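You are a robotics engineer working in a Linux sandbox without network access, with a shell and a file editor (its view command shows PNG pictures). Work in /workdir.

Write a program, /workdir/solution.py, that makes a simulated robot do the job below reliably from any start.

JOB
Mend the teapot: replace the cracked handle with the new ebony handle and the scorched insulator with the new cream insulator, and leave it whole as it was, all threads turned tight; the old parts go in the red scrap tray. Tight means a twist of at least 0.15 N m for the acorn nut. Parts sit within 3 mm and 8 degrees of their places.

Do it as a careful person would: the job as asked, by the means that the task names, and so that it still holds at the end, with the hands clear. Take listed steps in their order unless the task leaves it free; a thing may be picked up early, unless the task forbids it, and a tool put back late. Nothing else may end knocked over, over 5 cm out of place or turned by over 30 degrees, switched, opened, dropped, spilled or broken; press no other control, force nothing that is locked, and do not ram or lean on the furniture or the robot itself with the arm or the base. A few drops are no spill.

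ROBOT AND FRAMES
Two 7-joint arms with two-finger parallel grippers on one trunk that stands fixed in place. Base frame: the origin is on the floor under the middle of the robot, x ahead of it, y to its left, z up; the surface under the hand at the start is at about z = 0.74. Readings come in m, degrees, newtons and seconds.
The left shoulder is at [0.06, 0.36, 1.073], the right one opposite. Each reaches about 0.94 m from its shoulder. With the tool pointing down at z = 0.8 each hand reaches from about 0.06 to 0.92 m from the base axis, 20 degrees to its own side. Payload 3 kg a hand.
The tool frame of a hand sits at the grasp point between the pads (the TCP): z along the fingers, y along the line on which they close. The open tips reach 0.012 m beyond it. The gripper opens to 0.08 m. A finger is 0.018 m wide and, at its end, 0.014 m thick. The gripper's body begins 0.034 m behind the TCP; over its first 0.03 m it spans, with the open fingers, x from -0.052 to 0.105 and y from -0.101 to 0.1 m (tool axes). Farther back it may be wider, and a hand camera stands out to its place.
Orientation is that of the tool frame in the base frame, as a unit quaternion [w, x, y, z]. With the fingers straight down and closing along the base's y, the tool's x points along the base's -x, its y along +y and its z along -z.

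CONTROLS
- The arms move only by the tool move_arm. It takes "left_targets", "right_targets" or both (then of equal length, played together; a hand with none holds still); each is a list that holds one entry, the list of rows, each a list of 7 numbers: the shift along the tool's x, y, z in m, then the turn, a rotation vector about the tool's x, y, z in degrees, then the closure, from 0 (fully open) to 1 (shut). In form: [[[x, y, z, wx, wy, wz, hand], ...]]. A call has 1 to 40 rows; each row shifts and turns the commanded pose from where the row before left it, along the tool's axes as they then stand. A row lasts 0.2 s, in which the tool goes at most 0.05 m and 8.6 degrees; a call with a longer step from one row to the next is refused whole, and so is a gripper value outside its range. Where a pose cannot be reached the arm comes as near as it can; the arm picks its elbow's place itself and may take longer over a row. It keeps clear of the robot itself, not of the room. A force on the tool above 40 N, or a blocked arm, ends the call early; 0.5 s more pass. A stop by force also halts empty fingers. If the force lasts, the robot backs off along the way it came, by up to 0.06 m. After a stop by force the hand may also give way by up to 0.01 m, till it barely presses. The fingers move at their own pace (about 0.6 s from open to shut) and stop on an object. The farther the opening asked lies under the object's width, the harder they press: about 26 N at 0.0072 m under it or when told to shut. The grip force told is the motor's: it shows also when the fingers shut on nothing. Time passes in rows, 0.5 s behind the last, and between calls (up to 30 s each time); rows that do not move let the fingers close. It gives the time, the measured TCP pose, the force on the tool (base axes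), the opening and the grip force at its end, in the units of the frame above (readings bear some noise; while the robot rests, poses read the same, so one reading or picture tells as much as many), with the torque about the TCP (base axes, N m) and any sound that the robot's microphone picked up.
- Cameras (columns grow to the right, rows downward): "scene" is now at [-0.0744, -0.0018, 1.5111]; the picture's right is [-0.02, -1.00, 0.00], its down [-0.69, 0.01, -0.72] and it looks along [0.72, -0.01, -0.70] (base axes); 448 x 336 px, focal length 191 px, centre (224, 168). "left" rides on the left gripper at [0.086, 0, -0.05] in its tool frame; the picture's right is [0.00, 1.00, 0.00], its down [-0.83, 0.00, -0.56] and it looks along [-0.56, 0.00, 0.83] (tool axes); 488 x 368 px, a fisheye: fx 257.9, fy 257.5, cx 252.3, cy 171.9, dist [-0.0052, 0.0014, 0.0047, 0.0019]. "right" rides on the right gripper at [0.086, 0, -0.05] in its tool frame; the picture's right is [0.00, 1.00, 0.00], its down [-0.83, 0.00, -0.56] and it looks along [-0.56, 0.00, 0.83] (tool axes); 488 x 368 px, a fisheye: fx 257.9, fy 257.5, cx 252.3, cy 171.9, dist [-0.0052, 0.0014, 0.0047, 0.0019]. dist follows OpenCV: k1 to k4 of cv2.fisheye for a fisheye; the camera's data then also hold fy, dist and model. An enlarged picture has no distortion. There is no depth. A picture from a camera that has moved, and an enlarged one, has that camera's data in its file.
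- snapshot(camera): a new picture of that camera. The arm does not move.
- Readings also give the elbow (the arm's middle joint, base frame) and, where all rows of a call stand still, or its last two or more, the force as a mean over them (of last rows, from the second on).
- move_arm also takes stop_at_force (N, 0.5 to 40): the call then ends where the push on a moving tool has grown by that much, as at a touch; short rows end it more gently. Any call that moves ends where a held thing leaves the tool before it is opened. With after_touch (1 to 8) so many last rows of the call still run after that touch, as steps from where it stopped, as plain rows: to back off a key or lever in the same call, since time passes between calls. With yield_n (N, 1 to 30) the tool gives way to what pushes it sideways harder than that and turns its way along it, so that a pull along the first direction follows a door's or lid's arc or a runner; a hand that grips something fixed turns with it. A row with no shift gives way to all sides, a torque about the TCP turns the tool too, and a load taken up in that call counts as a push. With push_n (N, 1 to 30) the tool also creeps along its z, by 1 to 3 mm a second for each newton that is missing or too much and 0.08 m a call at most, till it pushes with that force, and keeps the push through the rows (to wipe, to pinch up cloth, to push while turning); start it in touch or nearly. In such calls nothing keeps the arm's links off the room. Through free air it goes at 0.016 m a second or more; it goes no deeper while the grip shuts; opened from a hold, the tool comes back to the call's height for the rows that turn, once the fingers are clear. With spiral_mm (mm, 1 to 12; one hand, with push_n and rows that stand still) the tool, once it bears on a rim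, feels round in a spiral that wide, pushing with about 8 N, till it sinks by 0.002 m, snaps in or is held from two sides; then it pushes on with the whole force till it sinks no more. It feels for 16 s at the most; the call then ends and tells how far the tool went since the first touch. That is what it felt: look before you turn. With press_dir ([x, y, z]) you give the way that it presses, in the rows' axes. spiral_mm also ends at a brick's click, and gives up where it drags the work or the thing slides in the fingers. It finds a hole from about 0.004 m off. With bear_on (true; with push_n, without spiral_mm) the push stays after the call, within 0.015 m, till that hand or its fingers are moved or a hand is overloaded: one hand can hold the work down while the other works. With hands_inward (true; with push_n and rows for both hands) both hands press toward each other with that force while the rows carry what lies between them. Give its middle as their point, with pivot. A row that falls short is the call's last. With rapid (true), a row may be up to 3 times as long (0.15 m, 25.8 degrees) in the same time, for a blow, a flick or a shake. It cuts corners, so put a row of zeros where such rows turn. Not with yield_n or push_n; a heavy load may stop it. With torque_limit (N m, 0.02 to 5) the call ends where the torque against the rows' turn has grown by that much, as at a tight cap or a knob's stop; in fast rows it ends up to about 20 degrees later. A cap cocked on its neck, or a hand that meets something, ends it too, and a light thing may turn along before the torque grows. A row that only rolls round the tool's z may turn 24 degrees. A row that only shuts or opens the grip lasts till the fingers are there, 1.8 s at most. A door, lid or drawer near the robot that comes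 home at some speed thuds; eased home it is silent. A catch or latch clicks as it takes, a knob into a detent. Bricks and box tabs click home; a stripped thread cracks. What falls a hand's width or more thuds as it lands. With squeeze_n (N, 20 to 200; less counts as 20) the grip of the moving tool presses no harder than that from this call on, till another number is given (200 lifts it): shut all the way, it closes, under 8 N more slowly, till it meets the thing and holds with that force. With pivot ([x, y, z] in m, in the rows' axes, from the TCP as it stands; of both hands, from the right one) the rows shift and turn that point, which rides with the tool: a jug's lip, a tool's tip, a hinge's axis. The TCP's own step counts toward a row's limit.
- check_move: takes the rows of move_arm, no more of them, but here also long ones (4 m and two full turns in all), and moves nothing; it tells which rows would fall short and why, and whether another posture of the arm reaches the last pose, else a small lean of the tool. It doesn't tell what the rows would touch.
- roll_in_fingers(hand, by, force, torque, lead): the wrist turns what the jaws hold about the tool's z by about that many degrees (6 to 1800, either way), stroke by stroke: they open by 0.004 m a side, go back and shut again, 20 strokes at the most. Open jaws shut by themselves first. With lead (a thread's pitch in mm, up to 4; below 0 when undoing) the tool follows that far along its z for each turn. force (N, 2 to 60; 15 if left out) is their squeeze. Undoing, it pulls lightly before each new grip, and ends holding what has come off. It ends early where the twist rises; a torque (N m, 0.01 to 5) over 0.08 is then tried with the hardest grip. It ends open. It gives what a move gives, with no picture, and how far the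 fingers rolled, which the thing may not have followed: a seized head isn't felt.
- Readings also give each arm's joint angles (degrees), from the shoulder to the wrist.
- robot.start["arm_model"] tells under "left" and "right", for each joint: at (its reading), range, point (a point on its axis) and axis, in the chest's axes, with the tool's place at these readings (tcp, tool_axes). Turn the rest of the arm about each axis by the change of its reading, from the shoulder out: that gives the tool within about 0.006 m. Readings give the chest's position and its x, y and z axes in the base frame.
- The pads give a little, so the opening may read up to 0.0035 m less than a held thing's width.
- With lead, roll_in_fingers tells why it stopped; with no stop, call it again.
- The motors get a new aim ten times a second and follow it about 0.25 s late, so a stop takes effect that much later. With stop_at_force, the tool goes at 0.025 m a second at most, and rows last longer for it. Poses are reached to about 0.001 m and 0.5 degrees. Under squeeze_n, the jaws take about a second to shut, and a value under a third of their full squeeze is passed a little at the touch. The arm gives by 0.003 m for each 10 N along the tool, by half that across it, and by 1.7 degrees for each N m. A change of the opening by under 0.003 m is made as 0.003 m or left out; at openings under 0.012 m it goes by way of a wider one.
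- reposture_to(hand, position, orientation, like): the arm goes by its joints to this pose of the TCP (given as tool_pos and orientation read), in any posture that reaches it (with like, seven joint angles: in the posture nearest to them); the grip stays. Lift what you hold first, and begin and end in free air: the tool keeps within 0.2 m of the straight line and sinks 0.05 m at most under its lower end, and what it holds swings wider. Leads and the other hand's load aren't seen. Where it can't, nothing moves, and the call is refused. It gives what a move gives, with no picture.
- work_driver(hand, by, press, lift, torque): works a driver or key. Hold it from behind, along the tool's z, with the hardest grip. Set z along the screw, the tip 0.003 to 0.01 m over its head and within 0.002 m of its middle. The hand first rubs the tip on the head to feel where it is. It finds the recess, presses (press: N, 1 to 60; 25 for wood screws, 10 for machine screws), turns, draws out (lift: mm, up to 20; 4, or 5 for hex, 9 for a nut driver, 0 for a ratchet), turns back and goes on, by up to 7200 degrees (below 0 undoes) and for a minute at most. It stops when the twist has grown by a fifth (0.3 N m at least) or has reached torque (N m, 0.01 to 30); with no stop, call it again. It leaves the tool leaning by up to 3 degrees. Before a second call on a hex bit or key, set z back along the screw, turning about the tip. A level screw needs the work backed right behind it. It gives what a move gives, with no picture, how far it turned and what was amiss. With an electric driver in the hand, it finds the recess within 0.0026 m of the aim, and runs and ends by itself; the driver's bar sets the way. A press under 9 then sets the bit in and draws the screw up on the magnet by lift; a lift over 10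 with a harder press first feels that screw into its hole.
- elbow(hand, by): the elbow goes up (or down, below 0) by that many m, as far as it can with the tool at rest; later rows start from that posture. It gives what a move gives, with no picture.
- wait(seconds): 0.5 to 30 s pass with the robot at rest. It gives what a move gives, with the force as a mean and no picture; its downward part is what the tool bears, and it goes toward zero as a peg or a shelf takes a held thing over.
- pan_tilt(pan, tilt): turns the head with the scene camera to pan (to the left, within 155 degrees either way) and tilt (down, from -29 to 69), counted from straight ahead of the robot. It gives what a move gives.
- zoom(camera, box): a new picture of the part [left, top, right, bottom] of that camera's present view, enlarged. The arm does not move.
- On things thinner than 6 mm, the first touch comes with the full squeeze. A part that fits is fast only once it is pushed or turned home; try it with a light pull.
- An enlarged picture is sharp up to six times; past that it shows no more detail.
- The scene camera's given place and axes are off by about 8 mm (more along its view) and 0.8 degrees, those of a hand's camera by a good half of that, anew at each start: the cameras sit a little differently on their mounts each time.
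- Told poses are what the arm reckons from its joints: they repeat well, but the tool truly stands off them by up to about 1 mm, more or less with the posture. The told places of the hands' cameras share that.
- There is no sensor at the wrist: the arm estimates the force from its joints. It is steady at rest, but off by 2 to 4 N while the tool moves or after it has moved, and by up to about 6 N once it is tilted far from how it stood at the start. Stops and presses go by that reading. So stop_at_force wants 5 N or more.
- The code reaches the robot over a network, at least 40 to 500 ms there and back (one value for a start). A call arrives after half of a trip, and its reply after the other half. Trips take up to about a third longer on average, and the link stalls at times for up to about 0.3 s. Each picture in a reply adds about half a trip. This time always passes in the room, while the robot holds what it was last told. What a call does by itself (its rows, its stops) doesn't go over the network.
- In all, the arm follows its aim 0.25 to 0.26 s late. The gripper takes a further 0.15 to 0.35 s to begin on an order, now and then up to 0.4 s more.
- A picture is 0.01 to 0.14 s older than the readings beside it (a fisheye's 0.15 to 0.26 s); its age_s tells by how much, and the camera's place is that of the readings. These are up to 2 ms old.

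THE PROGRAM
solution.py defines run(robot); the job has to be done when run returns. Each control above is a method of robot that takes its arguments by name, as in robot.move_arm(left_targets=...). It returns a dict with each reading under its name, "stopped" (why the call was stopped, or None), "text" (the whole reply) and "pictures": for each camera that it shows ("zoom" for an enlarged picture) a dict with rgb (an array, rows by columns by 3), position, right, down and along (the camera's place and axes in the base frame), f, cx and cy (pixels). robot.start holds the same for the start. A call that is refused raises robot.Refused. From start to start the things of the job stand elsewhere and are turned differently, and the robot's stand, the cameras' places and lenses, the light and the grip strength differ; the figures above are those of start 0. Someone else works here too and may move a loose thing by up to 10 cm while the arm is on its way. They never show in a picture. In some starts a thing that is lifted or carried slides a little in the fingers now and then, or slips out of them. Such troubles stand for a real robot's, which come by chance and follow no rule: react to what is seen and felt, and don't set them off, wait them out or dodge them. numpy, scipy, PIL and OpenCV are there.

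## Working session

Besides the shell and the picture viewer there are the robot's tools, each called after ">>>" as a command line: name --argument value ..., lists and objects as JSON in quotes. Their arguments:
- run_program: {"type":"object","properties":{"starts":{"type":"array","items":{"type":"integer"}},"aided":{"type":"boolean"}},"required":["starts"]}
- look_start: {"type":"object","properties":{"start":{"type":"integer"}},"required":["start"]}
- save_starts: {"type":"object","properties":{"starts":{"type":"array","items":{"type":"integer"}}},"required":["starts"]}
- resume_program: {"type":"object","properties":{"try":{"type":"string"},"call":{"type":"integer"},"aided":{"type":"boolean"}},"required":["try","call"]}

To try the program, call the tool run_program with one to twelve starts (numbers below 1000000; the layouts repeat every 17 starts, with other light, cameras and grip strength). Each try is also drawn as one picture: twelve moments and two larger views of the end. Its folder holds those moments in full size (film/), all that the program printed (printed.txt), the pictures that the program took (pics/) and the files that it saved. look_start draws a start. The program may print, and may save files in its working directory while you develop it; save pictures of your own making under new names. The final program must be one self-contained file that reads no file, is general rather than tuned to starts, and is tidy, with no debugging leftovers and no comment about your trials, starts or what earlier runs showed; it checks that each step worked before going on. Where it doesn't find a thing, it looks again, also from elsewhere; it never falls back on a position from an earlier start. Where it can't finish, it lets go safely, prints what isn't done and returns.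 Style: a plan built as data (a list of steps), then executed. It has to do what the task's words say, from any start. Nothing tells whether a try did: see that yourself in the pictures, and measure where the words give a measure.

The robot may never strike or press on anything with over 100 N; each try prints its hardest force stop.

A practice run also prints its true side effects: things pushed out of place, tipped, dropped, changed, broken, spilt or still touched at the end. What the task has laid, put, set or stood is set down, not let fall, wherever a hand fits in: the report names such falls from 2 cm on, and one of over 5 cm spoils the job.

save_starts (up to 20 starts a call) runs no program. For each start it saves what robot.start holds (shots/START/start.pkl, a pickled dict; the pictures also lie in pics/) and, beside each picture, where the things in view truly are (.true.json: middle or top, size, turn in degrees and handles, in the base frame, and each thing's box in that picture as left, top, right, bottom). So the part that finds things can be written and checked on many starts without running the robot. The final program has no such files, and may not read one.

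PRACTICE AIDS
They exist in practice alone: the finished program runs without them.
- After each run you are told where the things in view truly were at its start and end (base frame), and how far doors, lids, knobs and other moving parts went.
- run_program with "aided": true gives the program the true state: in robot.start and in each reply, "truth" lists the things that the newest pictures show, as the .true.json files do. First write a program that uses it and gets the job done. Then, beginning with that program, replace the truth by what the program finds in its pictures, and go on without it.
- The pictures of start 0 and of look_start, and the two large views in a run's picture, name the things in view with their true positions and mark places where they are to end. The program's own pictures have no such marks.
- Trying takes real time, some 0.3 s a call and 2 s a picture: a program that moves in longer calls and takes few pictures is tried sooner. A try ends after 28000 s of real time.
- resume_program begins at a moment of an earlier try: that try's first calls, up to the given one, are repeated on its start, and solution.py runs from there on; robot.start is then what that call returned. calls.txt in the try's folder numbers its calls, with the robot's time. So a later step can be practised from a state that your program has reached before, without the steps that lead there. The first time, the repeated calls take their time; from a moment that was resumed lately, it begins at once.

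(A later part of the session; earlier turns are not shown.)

View /workdir/pics/all_scene.png

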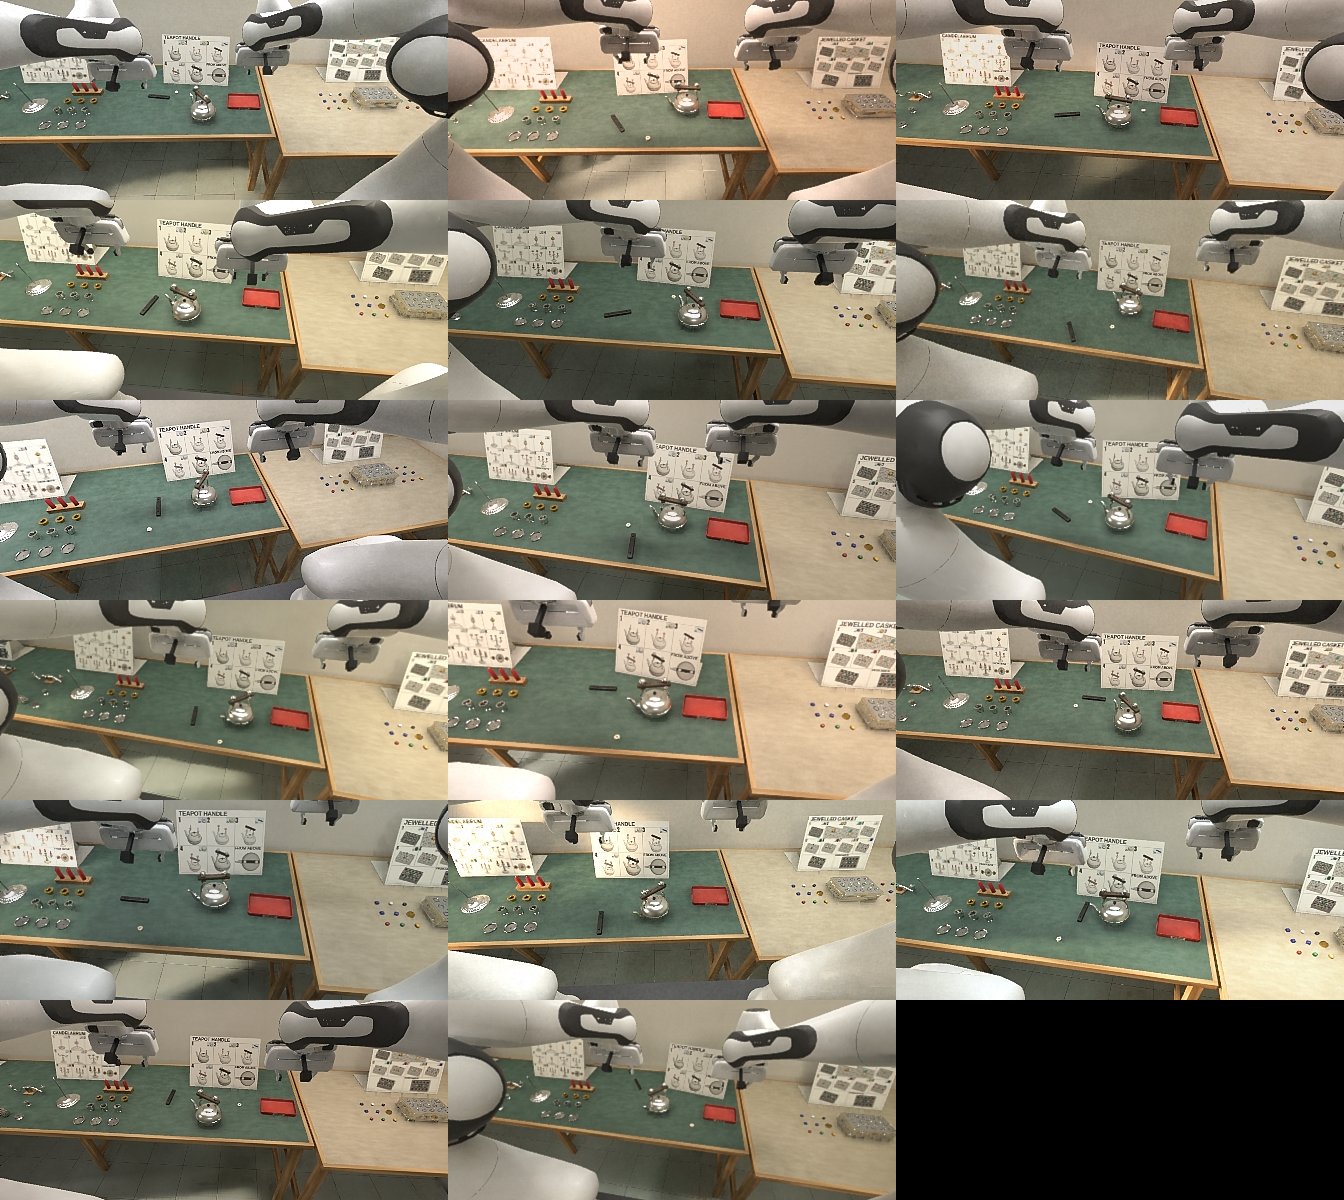

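```bash
mkdir -p /workdir/dev && cd /workdir && cat > dev/lib0.py <<'E'
import numpy as np, cv2, pickle
from scipy.spatial.transform import Rotation as Rot

def down(yaw, tilt=0.0):
    """fingers down; tool x along base direction yaw+180"""
    return Rot.from_euler('z', yaw, degrees=True) * Rot.from_quat([0, 1, 0, 0]) * Rot.from_euler('y', tilt, degrees=True)

class Arm:
    def __init__(s, robot, side):
        s.r, s.side = robot, side
        s.take(robot.start); s.grip = 0.0 if s.opening > 0.078 else 1 - s.opening / 0.08
        if robot.start[side + '_gripper_force'] > 3: s.grip = 1.0
    def take(s, d):
        s.last = d
        s.p = np.array(d[s.side + '_tool_pos'])
        w, x, y, z = d[s.side + '_orientation']
        s.R = Rot.from_quat([x, y, z, w])
        s.opening = d[s.side + '_opening']
        s.F = np.array(d[s.side + '_ft_force'])
        return d
    def rows(s, rows, **k):
        return s.take(s.r.move_arm(**{s.side + '_targets': [[list(map(float, r)) for r in rows]]}, **k))
    def go(s, p, R=None, grip=None, step=0.04, **k):
        R = s.R if R is None else R
        if grip is not None: s.grip = grip
        p = np.array(p, float)
        rv = (s.R.inv() * R).as_rotvec(degrees=True)
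        n = int(max(1, np.ceil(np.linalg.norm(p - s.p) / step), np.ceil(np.linalg.norm(rv) / 8)))
        rows = []; Rc = s.R
        for i in range(n):
            rows.append([*Rc.inv().apply((p - s.p) / n), *(rv / n), s.grip])
            Rc = Rc * Rot.from_rotvec(rv / n, degrees=True)
        for i in range(0, n, 40):
            d = s.rows(rows[i:i + 40], **k)
            if d['stopped']: break
        return d
    def show(s, tag=''):
        d = s.last
        print(tag, 't', d['t'], 'p', s.p, 'eul', s.R.as_euler('zyx', degrees=True).round(1), 'F', s.F, 'T', d[s.side + '_torque'], 'open', s.opening, 'gf', d[s.side + '_gripper_force'], 'stop', d['stopped'])
E
cat dev/lib0.py > solution.py; cat >> solution.py <<'E'
def run(robot):
    print([m for m in dir(robot) if not m.startswith('_')])
    print(robot.start.get('truth'))
    d=robot.zoom(camera='scene', box=[155,88,235,148]); print(d['text']); print({k:(v if k!='rgb' else v.shape) for k,v in d['pictures']['zoom'].items()})
    d=robot.zoom(camera='scene', box=[165,135,240,191])
    L=Arm(robot,'left')
    d=L.go([0.649,0.091,1.0],down(38)); print(d['text']); print(d.keys(), d['pictures'].keys())
    d=robot.zoom(camera='left', box=[152,100,352,250]); print(d['text']); print({k:(v if k!='rgb' else v.shape) for k,v in d['pictures']['zoom'].items()})
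    d=L.go([0.649,0.091,0.96],down(-52)); L.show()
    d=robot.zoom(camera='left', box=[112,40,392,250])
    d=L.go([0.80,0.12,1.05],down(0,-30)); L.show()
    d=robot.zoom(camera='left', box=[102,40,402,265])
    d=L.go([0.802,0.366,0.95],down(-8)); L.show()
    d=L.go([0.802,0.366,0.81],down(-8)); L.show()
    d=robot.zoom(camera='left', box=[112,40,392,250])
    d=L.go([0.845,0.268,0.79],down(-8)); L.show()
    d=robot.zoom(camera='left', box=[192,100,312,190])
    d=robot.snapshot(camera='left'); print(d['text'])
E
```

```text
(no output)
```

>>> run_program --starts '[0]' --aided true

```text
start 0: the program ran to its end; ended at 15 s after 14 calls; force stops 0; side effects: none; picture: runs/003_start0/film.png
truly, at the start (base frame, m): silver teapot middle [0.669, 0.107, 0.822], turned -142.0 degrees; cream insulator middle [0.845, 0.268, 0.745], turned 77.0 degrees; cream insulator middle [0.615, 0.064, 0.873], turned -142.0 degrees; ebony handle middle [0.802, 0.366, 0.748], turned 82.0 degrees; acorn nut middle [0.684, 0.118, 0.906], turned -142.0 degrees; acorn nut middle [0.615, 0.064, 0.906], turned -142.0 degrees; cracked handle middle [0.649, 0.091, 0.887], turned -142.0 degrees; scorched insulator middle [0.684, 0.118, 0.873], turned -142.0 degrees; pot scrap top [0.75, -0.14, 0.744], turned -93.0 degrees; red scrap tray middle [0.75, -0.14, 0.752], turned -93.0 degrees
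truly, at the end (base frame, m): silver teapot middle [0.669, 0.107, 0.822], turned -142.0 degrees; cream insulator middle [0.845, 0.268, 0.745], turned 77.0 degrees; cream insulator middle [0.615, 0.064, 0.873], turned -142.0 degrees; ebony handle middle [0.802, 0.366, 0.748], turned 82.0 degrees; acorn nut middle [0.684, 0.118, 0.906], turned -142.0 degrees; acorn nut middle [0.615, 0.064, 0.906], turned -142.0 degrees; cracked handle middle [0.649, 0.091, 0.887], turned -142.0 degrees; pot scrap top [0.75, -0.14, 0.744], turned -93.0 degrees; teapot leaflet middle [1.024, 0.149, 0.873], turned -95.0 degrees; red scrap tray middle [0.75, -0.14, 0.752], turned -93.0 degrees
 own
{'position': array([-0.0744, -0.0018,  1.5111]), 'right': array([-0.0206, -0.9998,  0.    ]), 'down': array([-0.695 ,  0.0143, -0.7188]), 'along': array([ 0.7187, -0.0148, -0.6952]), 'f': 1069.2, 'cx': 386.4, 'cy': 448.0, 'age_s': 0.044, 'rgb': (336, 448, 3)}
t: 2.8
left_tool_pos: [0.6489, 0.0907, 1.0006]
left_orientation: [0.001, -0.326, 0.945, 0.003]
left_ft_force: [1.0, 0.4, 0.0]
left_torque: [-0.01, 0.03, -0.08]
left_opening: 0.08
left_gripper_force: 0.0
left_joint angles: [12.0, 21.5, 14.3, 100.6, -6.4, 58.8, 66.7]
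left_elbow: [0.2421, 0.301, 1.338]
right_tool_pos: [0.5759, -0.1636, 1.0722]
right_orientation: [0.001, 0.0, 1.0, 0.0]
right_ft_force: [0.1, -0.2, -0.1]
right_torque: [0.08, -0.05, -0.07]
right_opening: 0.08
right_gripper_force: 0.0
right_joint angles: [16.6, 0.8, 4.2, 117.4, -0.1, 61.7, 20.9]
right_elbow: [0.141, -0.329, 1.3879]
left joints allow a turn about the tool's z of: [300.0, -60.0]
chest position: [-0.0, 0.0001, 1.0732]
chest axes: [[1.0, 0.0, 0.0002], [0.0, 1.0, -0.0001], [-0.0002, 0.0001, 1.0]]
head pan, tilt: [-1.2, 44.0]
dict_keys(['stopped', 'text', 't', 'left_tool_pos', 'left_orientation', 'left_ft_force', 'left_torque', 'left_opening', 'left_gripper_force', 'left_joint angles', 'left_elbow', 'right_tool_pos', 'right_orientation', 'right_ft_force', 'right_torque', 'right_opening', 'right_gripper_force', 'right_joint angles', 'right_elbow', "left joints allow a turn about the tool's z of", 'chest position', 'chest axes', 'head pan, tilt', 'truth', 'pictures']) dict_keys([])
2.24 times; it has an f, cx and cy of its own
{'position': array([0.5803, 0.0376, 1.0497]), 'right': array([-0.6128,  0.7903,  0.0025]), 'down': array([0.6531, 0.5046, 0.5646]), 'along': array([ 0.445 ,  0.3476, -0.8254]), 'f': 577.0, 'cx': 244.6, 'cy': 235.7, 'age_s': 0.194, 'rgb': (488, 488, 3)}
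 t 6.2 p [0.6492 0.091  0.9596] eul [-1.278e+02  1.000e-01  1.796e+02] F [2.5 0.3 0. ] T [-0.06, 0.12, -0.07] open 0.08 gf 0.1 stop None
 t 8.8 p [0.8002 0.1197 1.0504] eul [ 180.   30. -180.] F [0.8 1.  0.5] T [-0.29, -0.05, -0.22] open 0.08 gf 0.0 stop None
 t 11.3 p [0.8014 0.3667 0.9498] eul [-171.9   -0.2 -180. ] F [ 2.6 -0.1  0.4] T [0.05, -0.01, -0.01] open 0.08 gf 0.1 stop None
 t 12.8 p [0.8025 0.3655 0.8109] eul [-1.720e+02  1.000e-01 -1.799e+02] F [ 0.5 -0.6  0.9] T [0.01, -0.07, -0.09] open 0.08 gf 0.1 stop None
 t 14.4 p [0.8459 0.2701 0.7893] eul [-172.1    0.  -179.8] F [ 1.4  1.4 -0.2] T [-0.23, -0.04, -0.12] open 0.08 gf 0.0 stop None
taken
```

```bash
cd /workdir/runs/003_start0 && ls -R . && cat calls.txt | cut -c1-250 && head -c 1500 printed.txt
```

```text
.:
calls.txt
film
film.png
pics
printed.txt
solution.py

./film:
00_0s.png
01_0s.png
02_6s.png
03_6s.png
04_6s.png
05_6s.png
06_11s.png
07_11s.png
08_11s.png
09_11s.png
10_15s.png
11_15s.png

./pics:
000_left.json
000_left.png
000_right.json
000_right.png
000_scene.json
000_scene.png
001_zoom.json
001_zoom.png
002_zoom.json
002_zoom.png
004_zoom.json
004_zoom.png
007_zoom.json
007_zoom.png
009_zoom.json
009_zoom.png
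013_zoom.json
013_zoom.png
015_zoom.json
015_zoom.png
016_left.json
016_left.png
1 0.1 s zoom
2 0.4 s zoom
3 2.8 s move_arm
4 3.0 s zoom
5 6.2 s move_arm
6 6.4 s zoom
7 8.8 s move_arm
8 9.0 s zoom
9 11.3 s move_arm
10 12.8 s move_arm
11 13.0 s zoom
12 14.4 s move_arm
13 14.6 s zoom
14 14.9 s snapshot
['Refused', 'start']
[{'name': 'silver teapot', 'centre': [0.669, 0.107, 0.822], 'size': [0.187, 0.136, 0.164], 'yaw': -142.0, 'tilt': 0, 'foot_top_z': [0.74, 0.904]}, {'name': 'cream insulator', 'centre': [0.845, 0.268, 0.745], 'size': [0.022, 0.02, 0.011], 'yaw': 77.0, 'tilt': 0, 'foot_top_z': [0.74, 0.751]}, {'name': 'cream insulator', 'centre': [0.615, 0.064, 0.873], 'size': [0.022, 0.02, 0.011], 'yaw': -142.0, 'tilt': 0, 'foot_top_z': [0.868, 0.879]}, {'name': 'ebony handle', 'centre': [0.802, 0.366, 0.748], 'size': [0.132, 0.022, 0.016], 'yaw': 82.0, 'tilt': 0, 'foot_top_z': [0.74, 0.756]}, {'name': 'acorn nut', 'centre': [0.684, 0.118, 0.906], 'size': [0.025, 0.024, 0.022], 'yaw': -142.0, 'tilt': 0, 'foot_top_z': [0.895, 0.917]}, {'name': 'acorn nut', 'centre': [0.615, 0.064, 0.906], 'size': [0.025, 0.024, 0.022], 'yaw': -142.0, 'tilt': 0, 'foot_top_z': [0.895, 0.917]}, {'name': 'cracked handle', 'centre': [0.649, 0.091, 0.887], 'size': [0.132, 0.022, 0.016], 'yaw': -142.0, 'tilt': 0, 'foot_top_z': [0.879, 0.895]}, {'name': 'scorched insulator', 'centre': [0.684, 0.118, 0.873], 'size': [0.022, 0.02, 0.011], 'yaw': -142.0, 'tilt': 0, 'foot_top_z': [0.868, 0.879]}, {'name': 'pot scrap', 'top': [0.75, -0.14, 0.744], 'size': [0.184, 0.114], 'yaw': -93.0}, {'name': 'red scrap tray', 'centre': [0.75, -0.14, 0.752], 'size': [0.19, 0.12, 0.024], 'yaw': -93.0, 'tilt': 0, 'foot_top_z': [0.74, 0.764]}]
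5.60 times; it has an f, cx and cy of its own
{'position': array([-0.0744, -0.
```

View /workdir/runs/003_start0/film.png

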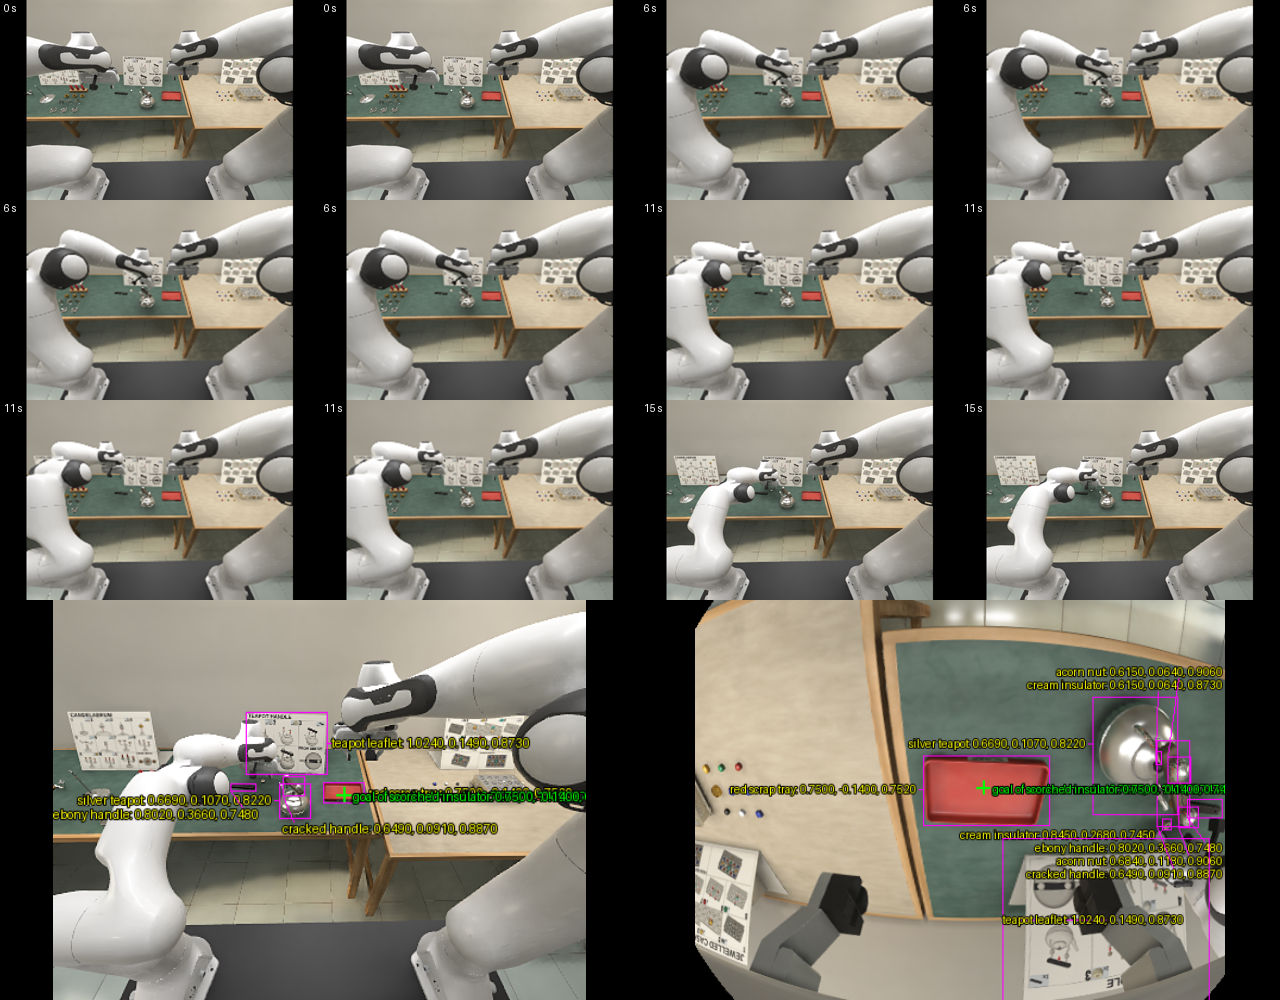

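```bash
cd /workdir && cat > dev/mont.py <<'E'
import sys,cv2,numpy as np,os
# mont.py out cols size files...
out,cols,size=sys.argv[1],int(sys.argv[2]),int(sys.argv[3]); fs=sys.argv[4:]
T=[]
for f in fs:
    im=cv2.imread(f); s=size/max(im.shape[:2]); im=cv2.resize(im,None,fx=s,fy=s,interpolation=cv2.INTER_CUBIC if s>1 else cv2.INTER_AREA)
    T.append((im,f))
h=max(i.shape[0] for i,_ in T)
tiles=[]
for im,f in T:
    t=np.zeros((h,size,3),np.uint8); t[:im.shape[0],:im.shape[1]]=im[:h,:size]
    p=f.split('/'); lab=(p[-3][:14]+' ' if len(p)>2 and p[-2]=='pics' else (p[-2][:14]+' ' if len(p)>1 else ''))+p[-1][:-4]
    cv2.putText(t,lab,(3,12),0,0.4,(0,0,0),3);cv2.putText(t,lab,(3,12),0,0.4,(0,255,255),1); tiles.append(t)
while len(tiles)%cols: tiles.append(0*tiles[0])
cv2.imwrite(out,np.vstack([np.hstack(tiles[i:i+cols]) for i in range(0,len(tiles),cols)]))
E
python3 dev/mont.py pics/m.png 3 520 runs/003_start0/pics/*zoom.png runs/003_start0/pics/016_left.png; cat runs/003_start0/pics/0{04,07,13,15}_zoom.json runs/003_start0/pics/016_left.json
```

```text
{"position": [0.5803, 0.0376, 1.0497], "right": [-0.6128, 0.7903, 0.0025], "down": [0.6531, 0.5046, 0.5646], "along": [0.445, 0.3476, -0.8254], "f": 577.0, "cx": 244.6, "cy": 235.7, "age_s": 0.194}{"position": [0.5959, 0.1594, 1.0091], "right": [0.7891, 0.6143, -0.0054], "down": [0.5085, -0.6483, 0.5667], "along": [0.3447, -0.4499, -0.8238], "f": 362.0, "cx": 244.4, "cy": 295.5, "age_s": 0.173}{"position": [0.7168, 0.3773, 0.8598], "right": [0.1411, 0.99, 0.0005], "down": [0.8187, -0.1169, 0.5622], "along": [0.5567, -0.0789, -0.827], "f": 362.0, "cx": 244.4, "cy": 295.5, "age_s": 0.187}{"position": [0.7601, 0.2807, 0.8389], "right": [0.1407, 0.9901, 0.0008], "down": [0.8195, -0.117, 0.5611], "along": [0.5556, -0.0782,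 -0.8277], "f": 1001.0, "cx": 245.0, "cy": 354.4, "age_s": 0.168}{"position": [0.7598, 0.2806, 0.8398], "right": [0.1404, 0.9901, 0.0009], "down": [0.8188, -0.1167, 0.5622], "along": [0.5568, -0.0782, -0.827], "f": 257.9, "cx": 252.3, "cy": 171.9, "fy": 257.5, "dist": [-0.0052, 0.0014, 0.0047, 0.0019], "model": "fisheye", "age_s": 0.178}
```

View /workdir/pics/m.png

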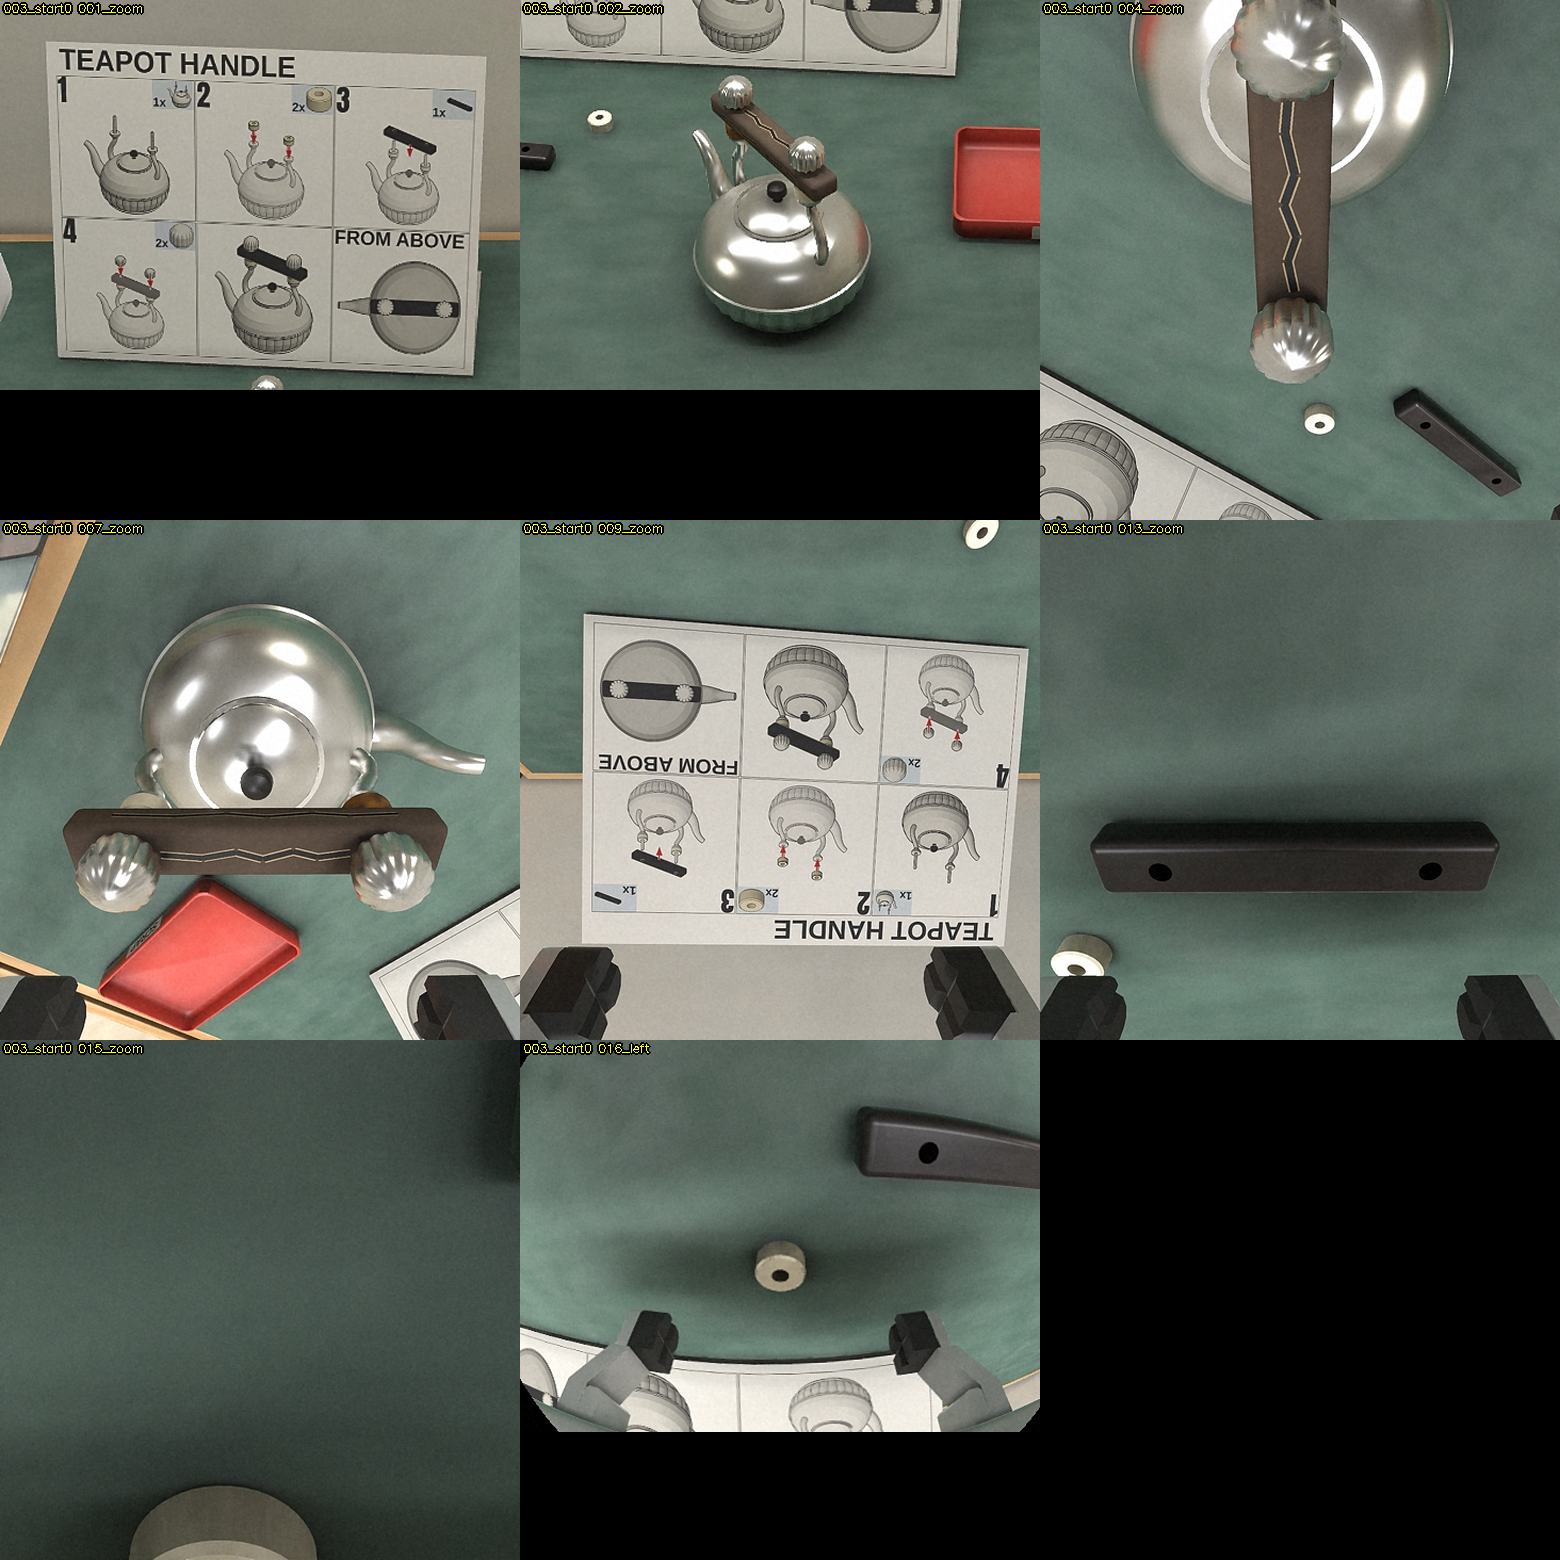

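```bash
cd /workdir && cat >> dev/lib0.py <<'E'
def truth(robot, cam='left', names=None):
    d=robot.snapshot(camera=cam)
    for t in d['truth']:
        if 'centre' in t and (names is None or any(n in t['name'] for n in names)): print('    T',t['name'],t['centre'],t['yaw'],t['tilt'],t['foot_top_z'])
    return d['truth']
def extra(d):
    skip=('tool_pos','orientation','ft_force','_torque','opening','gripper_force','joint angles','elbow','chest','head pan','t: ')
    print('    X',[l for l in d['text'].split('\n') if not any(k in l[:24] for k in skip)], [k for k in d if not any(s in k for s in skip) and k not in('t','text','truth','pictures','stopped')])
E
cat dev/lib0.py > solution.py; cat >> solution.py <<'E'
def run(robot):
    L=Arm(robot,'left'); R=Arm(robot,'right')
    R.go([0.45,-0.35,1.1])
    L.go([0.6145,0.064,0.96],down(-52),grip=0.45); L.show()
    L.go([0.6145,0.064,0.909],down(-52),step=0.01); L.show()
    L.go([0.6145,0.064,0.909],down(-52),step=0.01); L.show()
    robot.zoom(camera='left', box=[152,168,352,368])
    for i in range(8):
        d=L.take(robot.roll_in_fingers(hand='left',by=-360,force=20,lead=-1.0)); L.show('roll'); extra(d)
        truth(robot,names=['nut','teapot'])
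        if L.last['left_gripper_force']>3: break
    L.grip=1.0
    L.go(L.p+[0,0,0.03],step=0.005); L.show('lift')
    truth(robot,names=['nut','teapot'])
    robot.zoom(camera='left', box=[152,168,352,368])
    robot.zoom(camera='scene', box=[165,135,240,191])
E
```

```text
(no output)
```

>>> run_program --starts '[0]' --aided true

```text
start 0: the program ran to its end; ended at 241 s after 23 calls; force stops 0; side effects: pot nut1 is still touched; picture: runs/004_start0/film.png
truly, at the start (base frame, m): silver teapot middle [0.669, 0.107, 0.822], turned -142.0 degrees; cream insulator middle [0.845, 0.268, 0.745], turned 77.0 degrees; cream insulator middle [0.615, 0.064, 0.873], turned -142.0 degrees; ebony handle middle [0.802, 0.366, 0.748], turned 82.0 degrees; acorn nut middle [0.684, 0.118, 0.906], turned -142.0 degrees; acorn nut middle [0.615, 0.064, 0.906], turned -142.0 degrees; cracked handle middle [0.649, 0.091, 0.887], turned -142.0 degrees; scorched insulator middle [0.684, 0.118, 0.873], turned -142.0 degrees; pot scrap top [0.75, -0.14, 0.744], turned -93.0 degrees; red scrap tray middle [0.75, -0.14, 0.752], turned -93.0 degrees
truly, at the end (base frame, m): silver teapot middle [0.565, 0.112, 0.822], turned -39.0 degrees; cream insulator middle [0.845, 0.268, 0.745], turned 77.0 degrees; cream insulator middle [0.618, 0.068, 0.873], turned -39.0 degrees; ebony handle middle [0.802, 0.366, 0.748], turned 82.0 degrees; acorn nut middle [0.55, 0.124, 0.906], turned -39.0 degrees; acorn nut middle [0.618, 0.068, 0.947], turned -9.0 degrees; cracked handle middle [0.584, 0.096, 0.887], turned -39.0 degrees; scorched insulator middle [0.55, 0.124, 0.873], turned -39.0 degrees; pot scrap top [0.75, -0.14, 0.744], turned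 -93.0 degrees; red scrap tray middle [0.75, -0.14, 0.752], turned -93.0 degrees; teapot leaflet middle [1.024, 0.149, 0.873], turned -95.0 degrees
ean force: [0.48, 0.61, 1.43]', 'fingers rolled: -360.0', 'strokes: 4'] ['left_mean force', 'right_mean force', 'fingers rolled', 'strokes']
    T silver teapot [0.564, 0.112, 0.822] -41.0 0 [0.74, 0.904]
    T acorn nut [0.55, 0.125, 0.906] -41.0 0 [0.895, 0.917]
    T acorn nut [0.616, 0.067, 0.91] -159.0 0 [0.899, 0.921]
    T teapot leaflet [1.024, 0.149, 0.873] -95.0 0 [0.74, 1.005]
roll t 191.3 p [0.6163 0.0675 0.9169] eul [-129.1    1.5 -179.6] F [ 1.9 -1.   0.7] T [0.03, 0.05, -0.11] open 0.0375 gf 0.0 stop None
    X ['left_mean force: [1.89, -1.06, 0.71]', 'right_mean force: [-1.52, 1.92, 1.43]', 'fingers rolled: -360.0', 'strokes: 4'] ['left_mean force', 'right_mean force', 'fingers rolled', 'strokes']
    T silver teapot [0.564, 0.112, 0.822] -41.0 0 [0.74, 0.904]
    T acorn nut [0.55, 0.124, 0.906] -41.0 0 [0.895, 0.917]
    T acorn nut [0.617, 0.067, 0.911] -159.0 0 [0.9, 0.922]
    T teapot leaflet [1.024, 0.149, 0.873] -95.0 0 [0.74, 1.005]
roll t 228.4 p [0.6175 0.0683 0.9192] eul [-129.2    1.3 -179.5] F [ 1.5  0.7 -0.4] T [-0.11, 0.08, -0.06] open 0.0375 gf 0.0 stop None
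    X ['left_mean force: [1.59, 0.69, -0.4]', 'right_mean force: [-1.35, -1.84, 1.25]', 'fingers rolled: -360.0', 'strokes: 4'] ['left_mean force', 'right_mean force', 'fingers rolled', 'strokes']
    T silver teapot [0.564, 0.112, 0.822] -40.0 0 [0.74, 0.904]
    T acorn nut [0.55, 0.124, 0.906] -40.0 0 [0.895, 0.917]
    T acorn nut [0.618, 0.068, 0.912] -159.0 0 [0.901, 0.923]
    T teapot leaflet [1.024, 0.149, 0.873] -95.0 0 [0.74, 1.005]
roll t 237.6 p [0.6177 0.0686 0.925 ] eul [  80.8    1.2 -179.5] F [ 1.6  0.  -0.1] T [-0.05, -0.04, -0.22] open 0.0232 gf 17.9 stop it has come off its thread and is still held
    X ['fingers rolled: -150.0', 'strokes: 2', 'stopped: it has come off its thread and is still held'] ['fingers rolled', 'strokes']
    T silver teapot [0.565, 0.112, 0.822] -39.0 0 [0.74, 0.904]
    T acorn nut [0.55, 0.124, 0.906] -39.0 0 [0.895, 0.917]
    T acorn nut [0.618, 0.069, 0.917] -9.0 1 [0.906, 0.929]
    T teapot leaflet [1.024, 0.149, 0.873] -95.0 0 [0.74, 1.005]
lift t 240.1 p [0.6175 0.0679 0.9552] eul [  80.8    1.3 -179.6] F [1.7 1.1 0.6] T [-0.32, 0.06, -0.29] open 0.0232 gf 26.1 stop None
    T silver teapot [0.565, 0.112, 0.822] -39.0 0 [0.74, 0.904]
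    T acorn nut [0.55, 0.124, 0.906] -39.0 0 [0.895, 0.917]
    T acorn nut [0.618, 0.068, 0.948] -9.0 1 [0.936, 0.959]
    T teapot leaflet [1.024, 0.149, 0.873] -95.0 0 [0.74, 1.005]
```

```bash
cd /workdir; grep -v leaflet runs/004_start0/printed.txt | cut -c1-220 | head -32; python3 dev/mont.py pics/m.png 3 488 runs/004_start0/pics/*zoom.png
```

```text
 t 4.1 p [0.6144 0.0638 0.9609] eul [-127.9   -0.3 -179.8] F [2.2 1.1 0.4] T [-0.2, 0.14, -0.13] open 0.044 gf 0.1 stop None
 t 6.1 p [0.6147 0.0638 0.9085] eul [-128.2    0.4 -179.9] F [2.8 0.5 0.1] T [-0.08, 0.21, -0.05] open 0.044 gf 0.0 stop None
 t 7.0 p [0.6151 0.0641 0.9097] eul [-1.280e+02 -1.000e-01 -1.799e+02] F [3.5 0.5 0.2] T [-0.09, 0.3, -0.15] open 0.044 gf 0.0 stop None
roll t 44.0 p [0.6145 0.0657 0.9104] eul [-128.2    0.   180. ] F [1.7 0.4 0.1] T [0.05, -0.03, -0.08] open 0.0385 gf 0.1 stop None
    X ['left_mean force: [1.7, 0.32, 0.09]', 'right_mean force: [-3.16, -0.23, 0.46]', 'fingers rolled: -360.0', 'strokes: 4'] ['left_mean force', 'right_mean force', 'fingers rolled', 'strokes']
    T silver teapot [0.564, 0.112, 0.822] -43.0 0 [0.74, 0.904]
    T acorn nut [0.55, 0.125, 0.906] -43.0 0 [0.895, 0.917]
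    T acorn nut [0.615, 0.065, 0.907] -161.0 0 [0.896, 0.918]
roll t 80.6 p [0.615  0.066  0.9124] eul [-128.     0.2 -179.9] F [ 1.2 -0.1  0. ] T [0.12, -0.07, -0.08] open 0.0375 gf 0.0 stop None
    X ['left_mean force: [1.23, -0.12, 0.02]', 'right_mean force: [-2.11, -0.24, 2.52]', 'fingers rolled: -360.0', 'strokes: 4'] ['left_mean force', 'right_mean force', 'fingers rolled', 'strokes']
    T silver teapot [0.564, 0.112, 0.822] -42.0 0 [0.74, 0.904]
    T acorn nut [0.55, 0.125, 0.906] -42.0 0 [0.895, 0.917]
    T acorn nut [0.615, 0.066, 0.908] -161.0 0 [0.897, 0.919]
roll t 117.3 p [0.6161 0.0663 0.9133] eul [-128.4    0.6  180. ] F [0.8 0.9 0.5] T [-0.03, -0.12, -0.07] open 0.0375 gf 0.0 stop None
    X ['left_mean force: [0.82, 0.79, 0.51]', 'right_mean force: [-3.03, 0.29, 0.95]', 'fingers rolled: -360.0', 'strokes: 4'] ['left_mean force', 'right_mean force', 'fingers rolled', 'strokes']
    T silver teapot [0.564, 0.112, 0.822] -41.0 0 [0.74, 0.904]
    T acorn nut [0.55, 0.125, 0.906] -41.0 0 [0.895, 0.917]
    T acorn nut [0.616, 0.066, 0.909] -160.0 0 [0.898, 0.92]
roll t 154.5 p [0.6162 0.0672 0.9146] eul [-128.9    1.1 -179.9] F [1.  0.5 0. ] T [-0.14, -0.12, -0.08] open 0.0375 gf 0.0 stop None
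    X ['left_mean force: [1.09, 0.5, -0.01]', 'right_mean force: [0.48, 0.61, 1.43]', 'fingers rolled: -360.0', 'strokes: 4'] ['left_mean force', 'right_mean force', 'fingers rolled', 'strokes']
    T silver teapot [0.564, 0.112, 0.822] -41.0 0 [0.74, 0.904]
    T acorn nut [0.55, 0.125, 0.906] -41.0 0 [0.895, 0.917]
    T acorn nut [0.616, 0.067, 0.91] -159.0 0 [0.899, 0.921]
roll t 191.3 p [0.6163 0.0675 0.9169] eul [-129.1    1.5 -179.6] F [ 1.9 -1.   0.7] T [0.03, 0.05, -0.11] open 0.0375 gf 0.0 stop None
    X ['left_mean force: [1.89, -1.06, 0.71]', 'right_mean force: [-1.52, 1.92, 1.43]', 'fingers rolled: -360.0', 'strokes: 4'] ['left_mean force', 'right_mean force', 'fingers rolled', 'strokes']
    T silver teapot [0.564, 0.112, 0.822] -41.0 0 [0.74, 0.904]
    T acorn nut [0.55, 0.124, 0.906] -41.0 0 [0.895, 0.917]
    T acorn nut [0.617, 0.067, 0.911] -159.0 0 [0.9, 0.922]
roll t 228.4 p [0.6175 0.0683 0.9192] eul [-129.2    1.3 -179.5] F [ 1.5  0.7 -0.4] T [-0.11, 0.08, -0.06] open 0.0375 gf 0.0 stop None
    X ['left_mean force: [1.59, 0.69, -0.4]', 'right_mean force: [-1.35, -1.84, 1.25]', 'fingers rolled: -360.0', 'strokes: 4'] ['left_mean force', 'right_mean force', 'fingers rolled', 'strokes']
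    T silver teapot [0.564, 0.112, 0.822] -40.0 0 [0.74, 0.904]
    T acorn nut [0.55, 0.124, 0.906] -40.0 0 [0.895, 0.917]
```

View /workdir/pics/m.png

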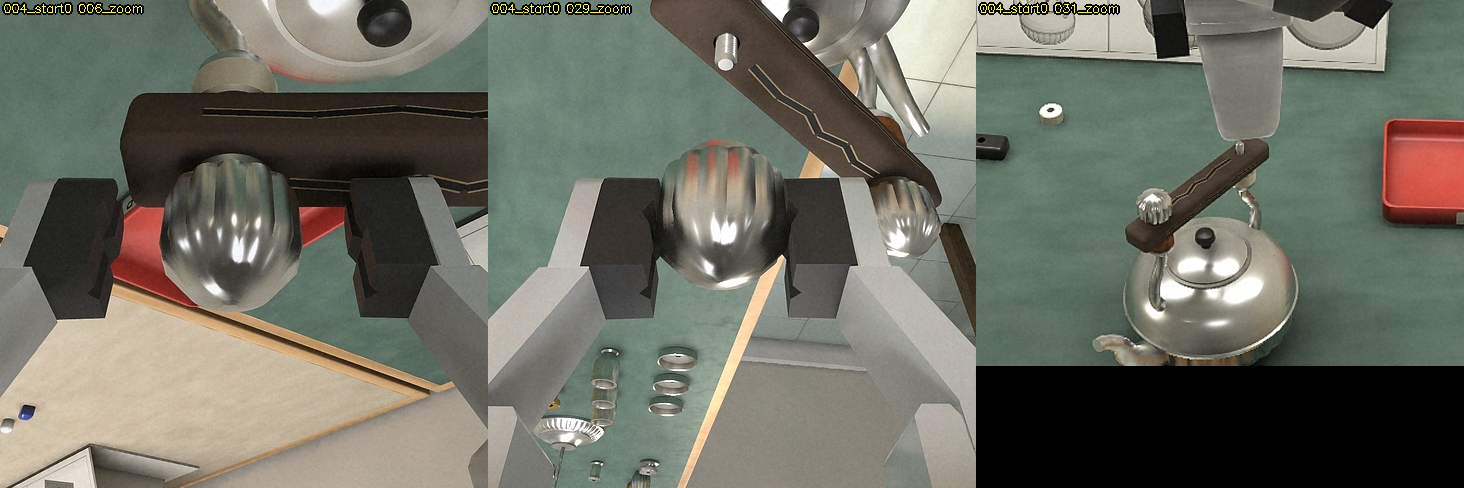

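```bash
cd /workdir
cat >> dev/lib0.py <<'E'
_n=[0]
def shot(robot,A,box=(112,60,392,340),tag='v'):
    d=robot.zoom(camera=A.side,box=list(box)) if box else robot.snapshot(camera=A.side)
    p=d['pictures']['zoom' if box else A.side]
    pickle.dump(dict(pic=p,p=A.p,R=A.R.as_matrix(),side=A.side,opening=A.opening,truth=d.get('truth'),keys=list(d.keys())),open('%s%02d.pkl'%(tag,_n[0]),'wb')); _n[0]+=1
def aim(A,target,yaw,tilt,dist):
    R=down(yaw,tilt)
    return A.go(np.array(target)-R.apply(np.array([0.086,0,-0.05])+dist*np.array([-0.56,0,0.83])),R)
E
cat dev/lib0.py > solution.py; cat >> solution.py <<'E'
def run(robot):
    L=Arm(robot,'left'); R=Arm(robot,'right')
    R.go([0.40,-0.35,1.1])
    C=np.array([0.6493,0.091,0.887]); B=(142,62,362,282)
    for yaw,tilt,dist,dz in [(-52,0,0.2,0),(-52,-30,0.26,-0.05),(-52,-52,0.28,-0.05),(-52,-20,0.3,0),(-52,20,0.2,0),(-7,0,0.2,0),(38,0,0.22,0),(38,30,0.22,0),(83,0,0.2,0)]:
        aim(L,C+[0,0,dz],yaw,tilt,dist); L.show(); shot(robot,L,B)
    L.go([0.684,0.118,0.96],down(0),grip=0.5); L.show()
    for i in range(4):
        L.rows([[0,0,0,0,0,0,0.5]]); L.show('zero')
    for i in range(8):
        L.rows([[0.0002,0,0,0,0,0,0.5]]); L.show('x.2')
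    for i in range(6):
        L.rows([[0,0,0.002,0,0,0,0.5]]); L.show('z2')
    for i in range(2):
        L.take(robot.wait(seconds=0.5)); L.show('wait')
    for i in range(6):
        L.rows([[0,0,0,0,0,5,0.5]]); L.show('r5')
    for i in range(6):
        L.rows([[0,0,0,0,0,-5,0.5]]); L.show('r-5')
E
```

```text
(no output)
```

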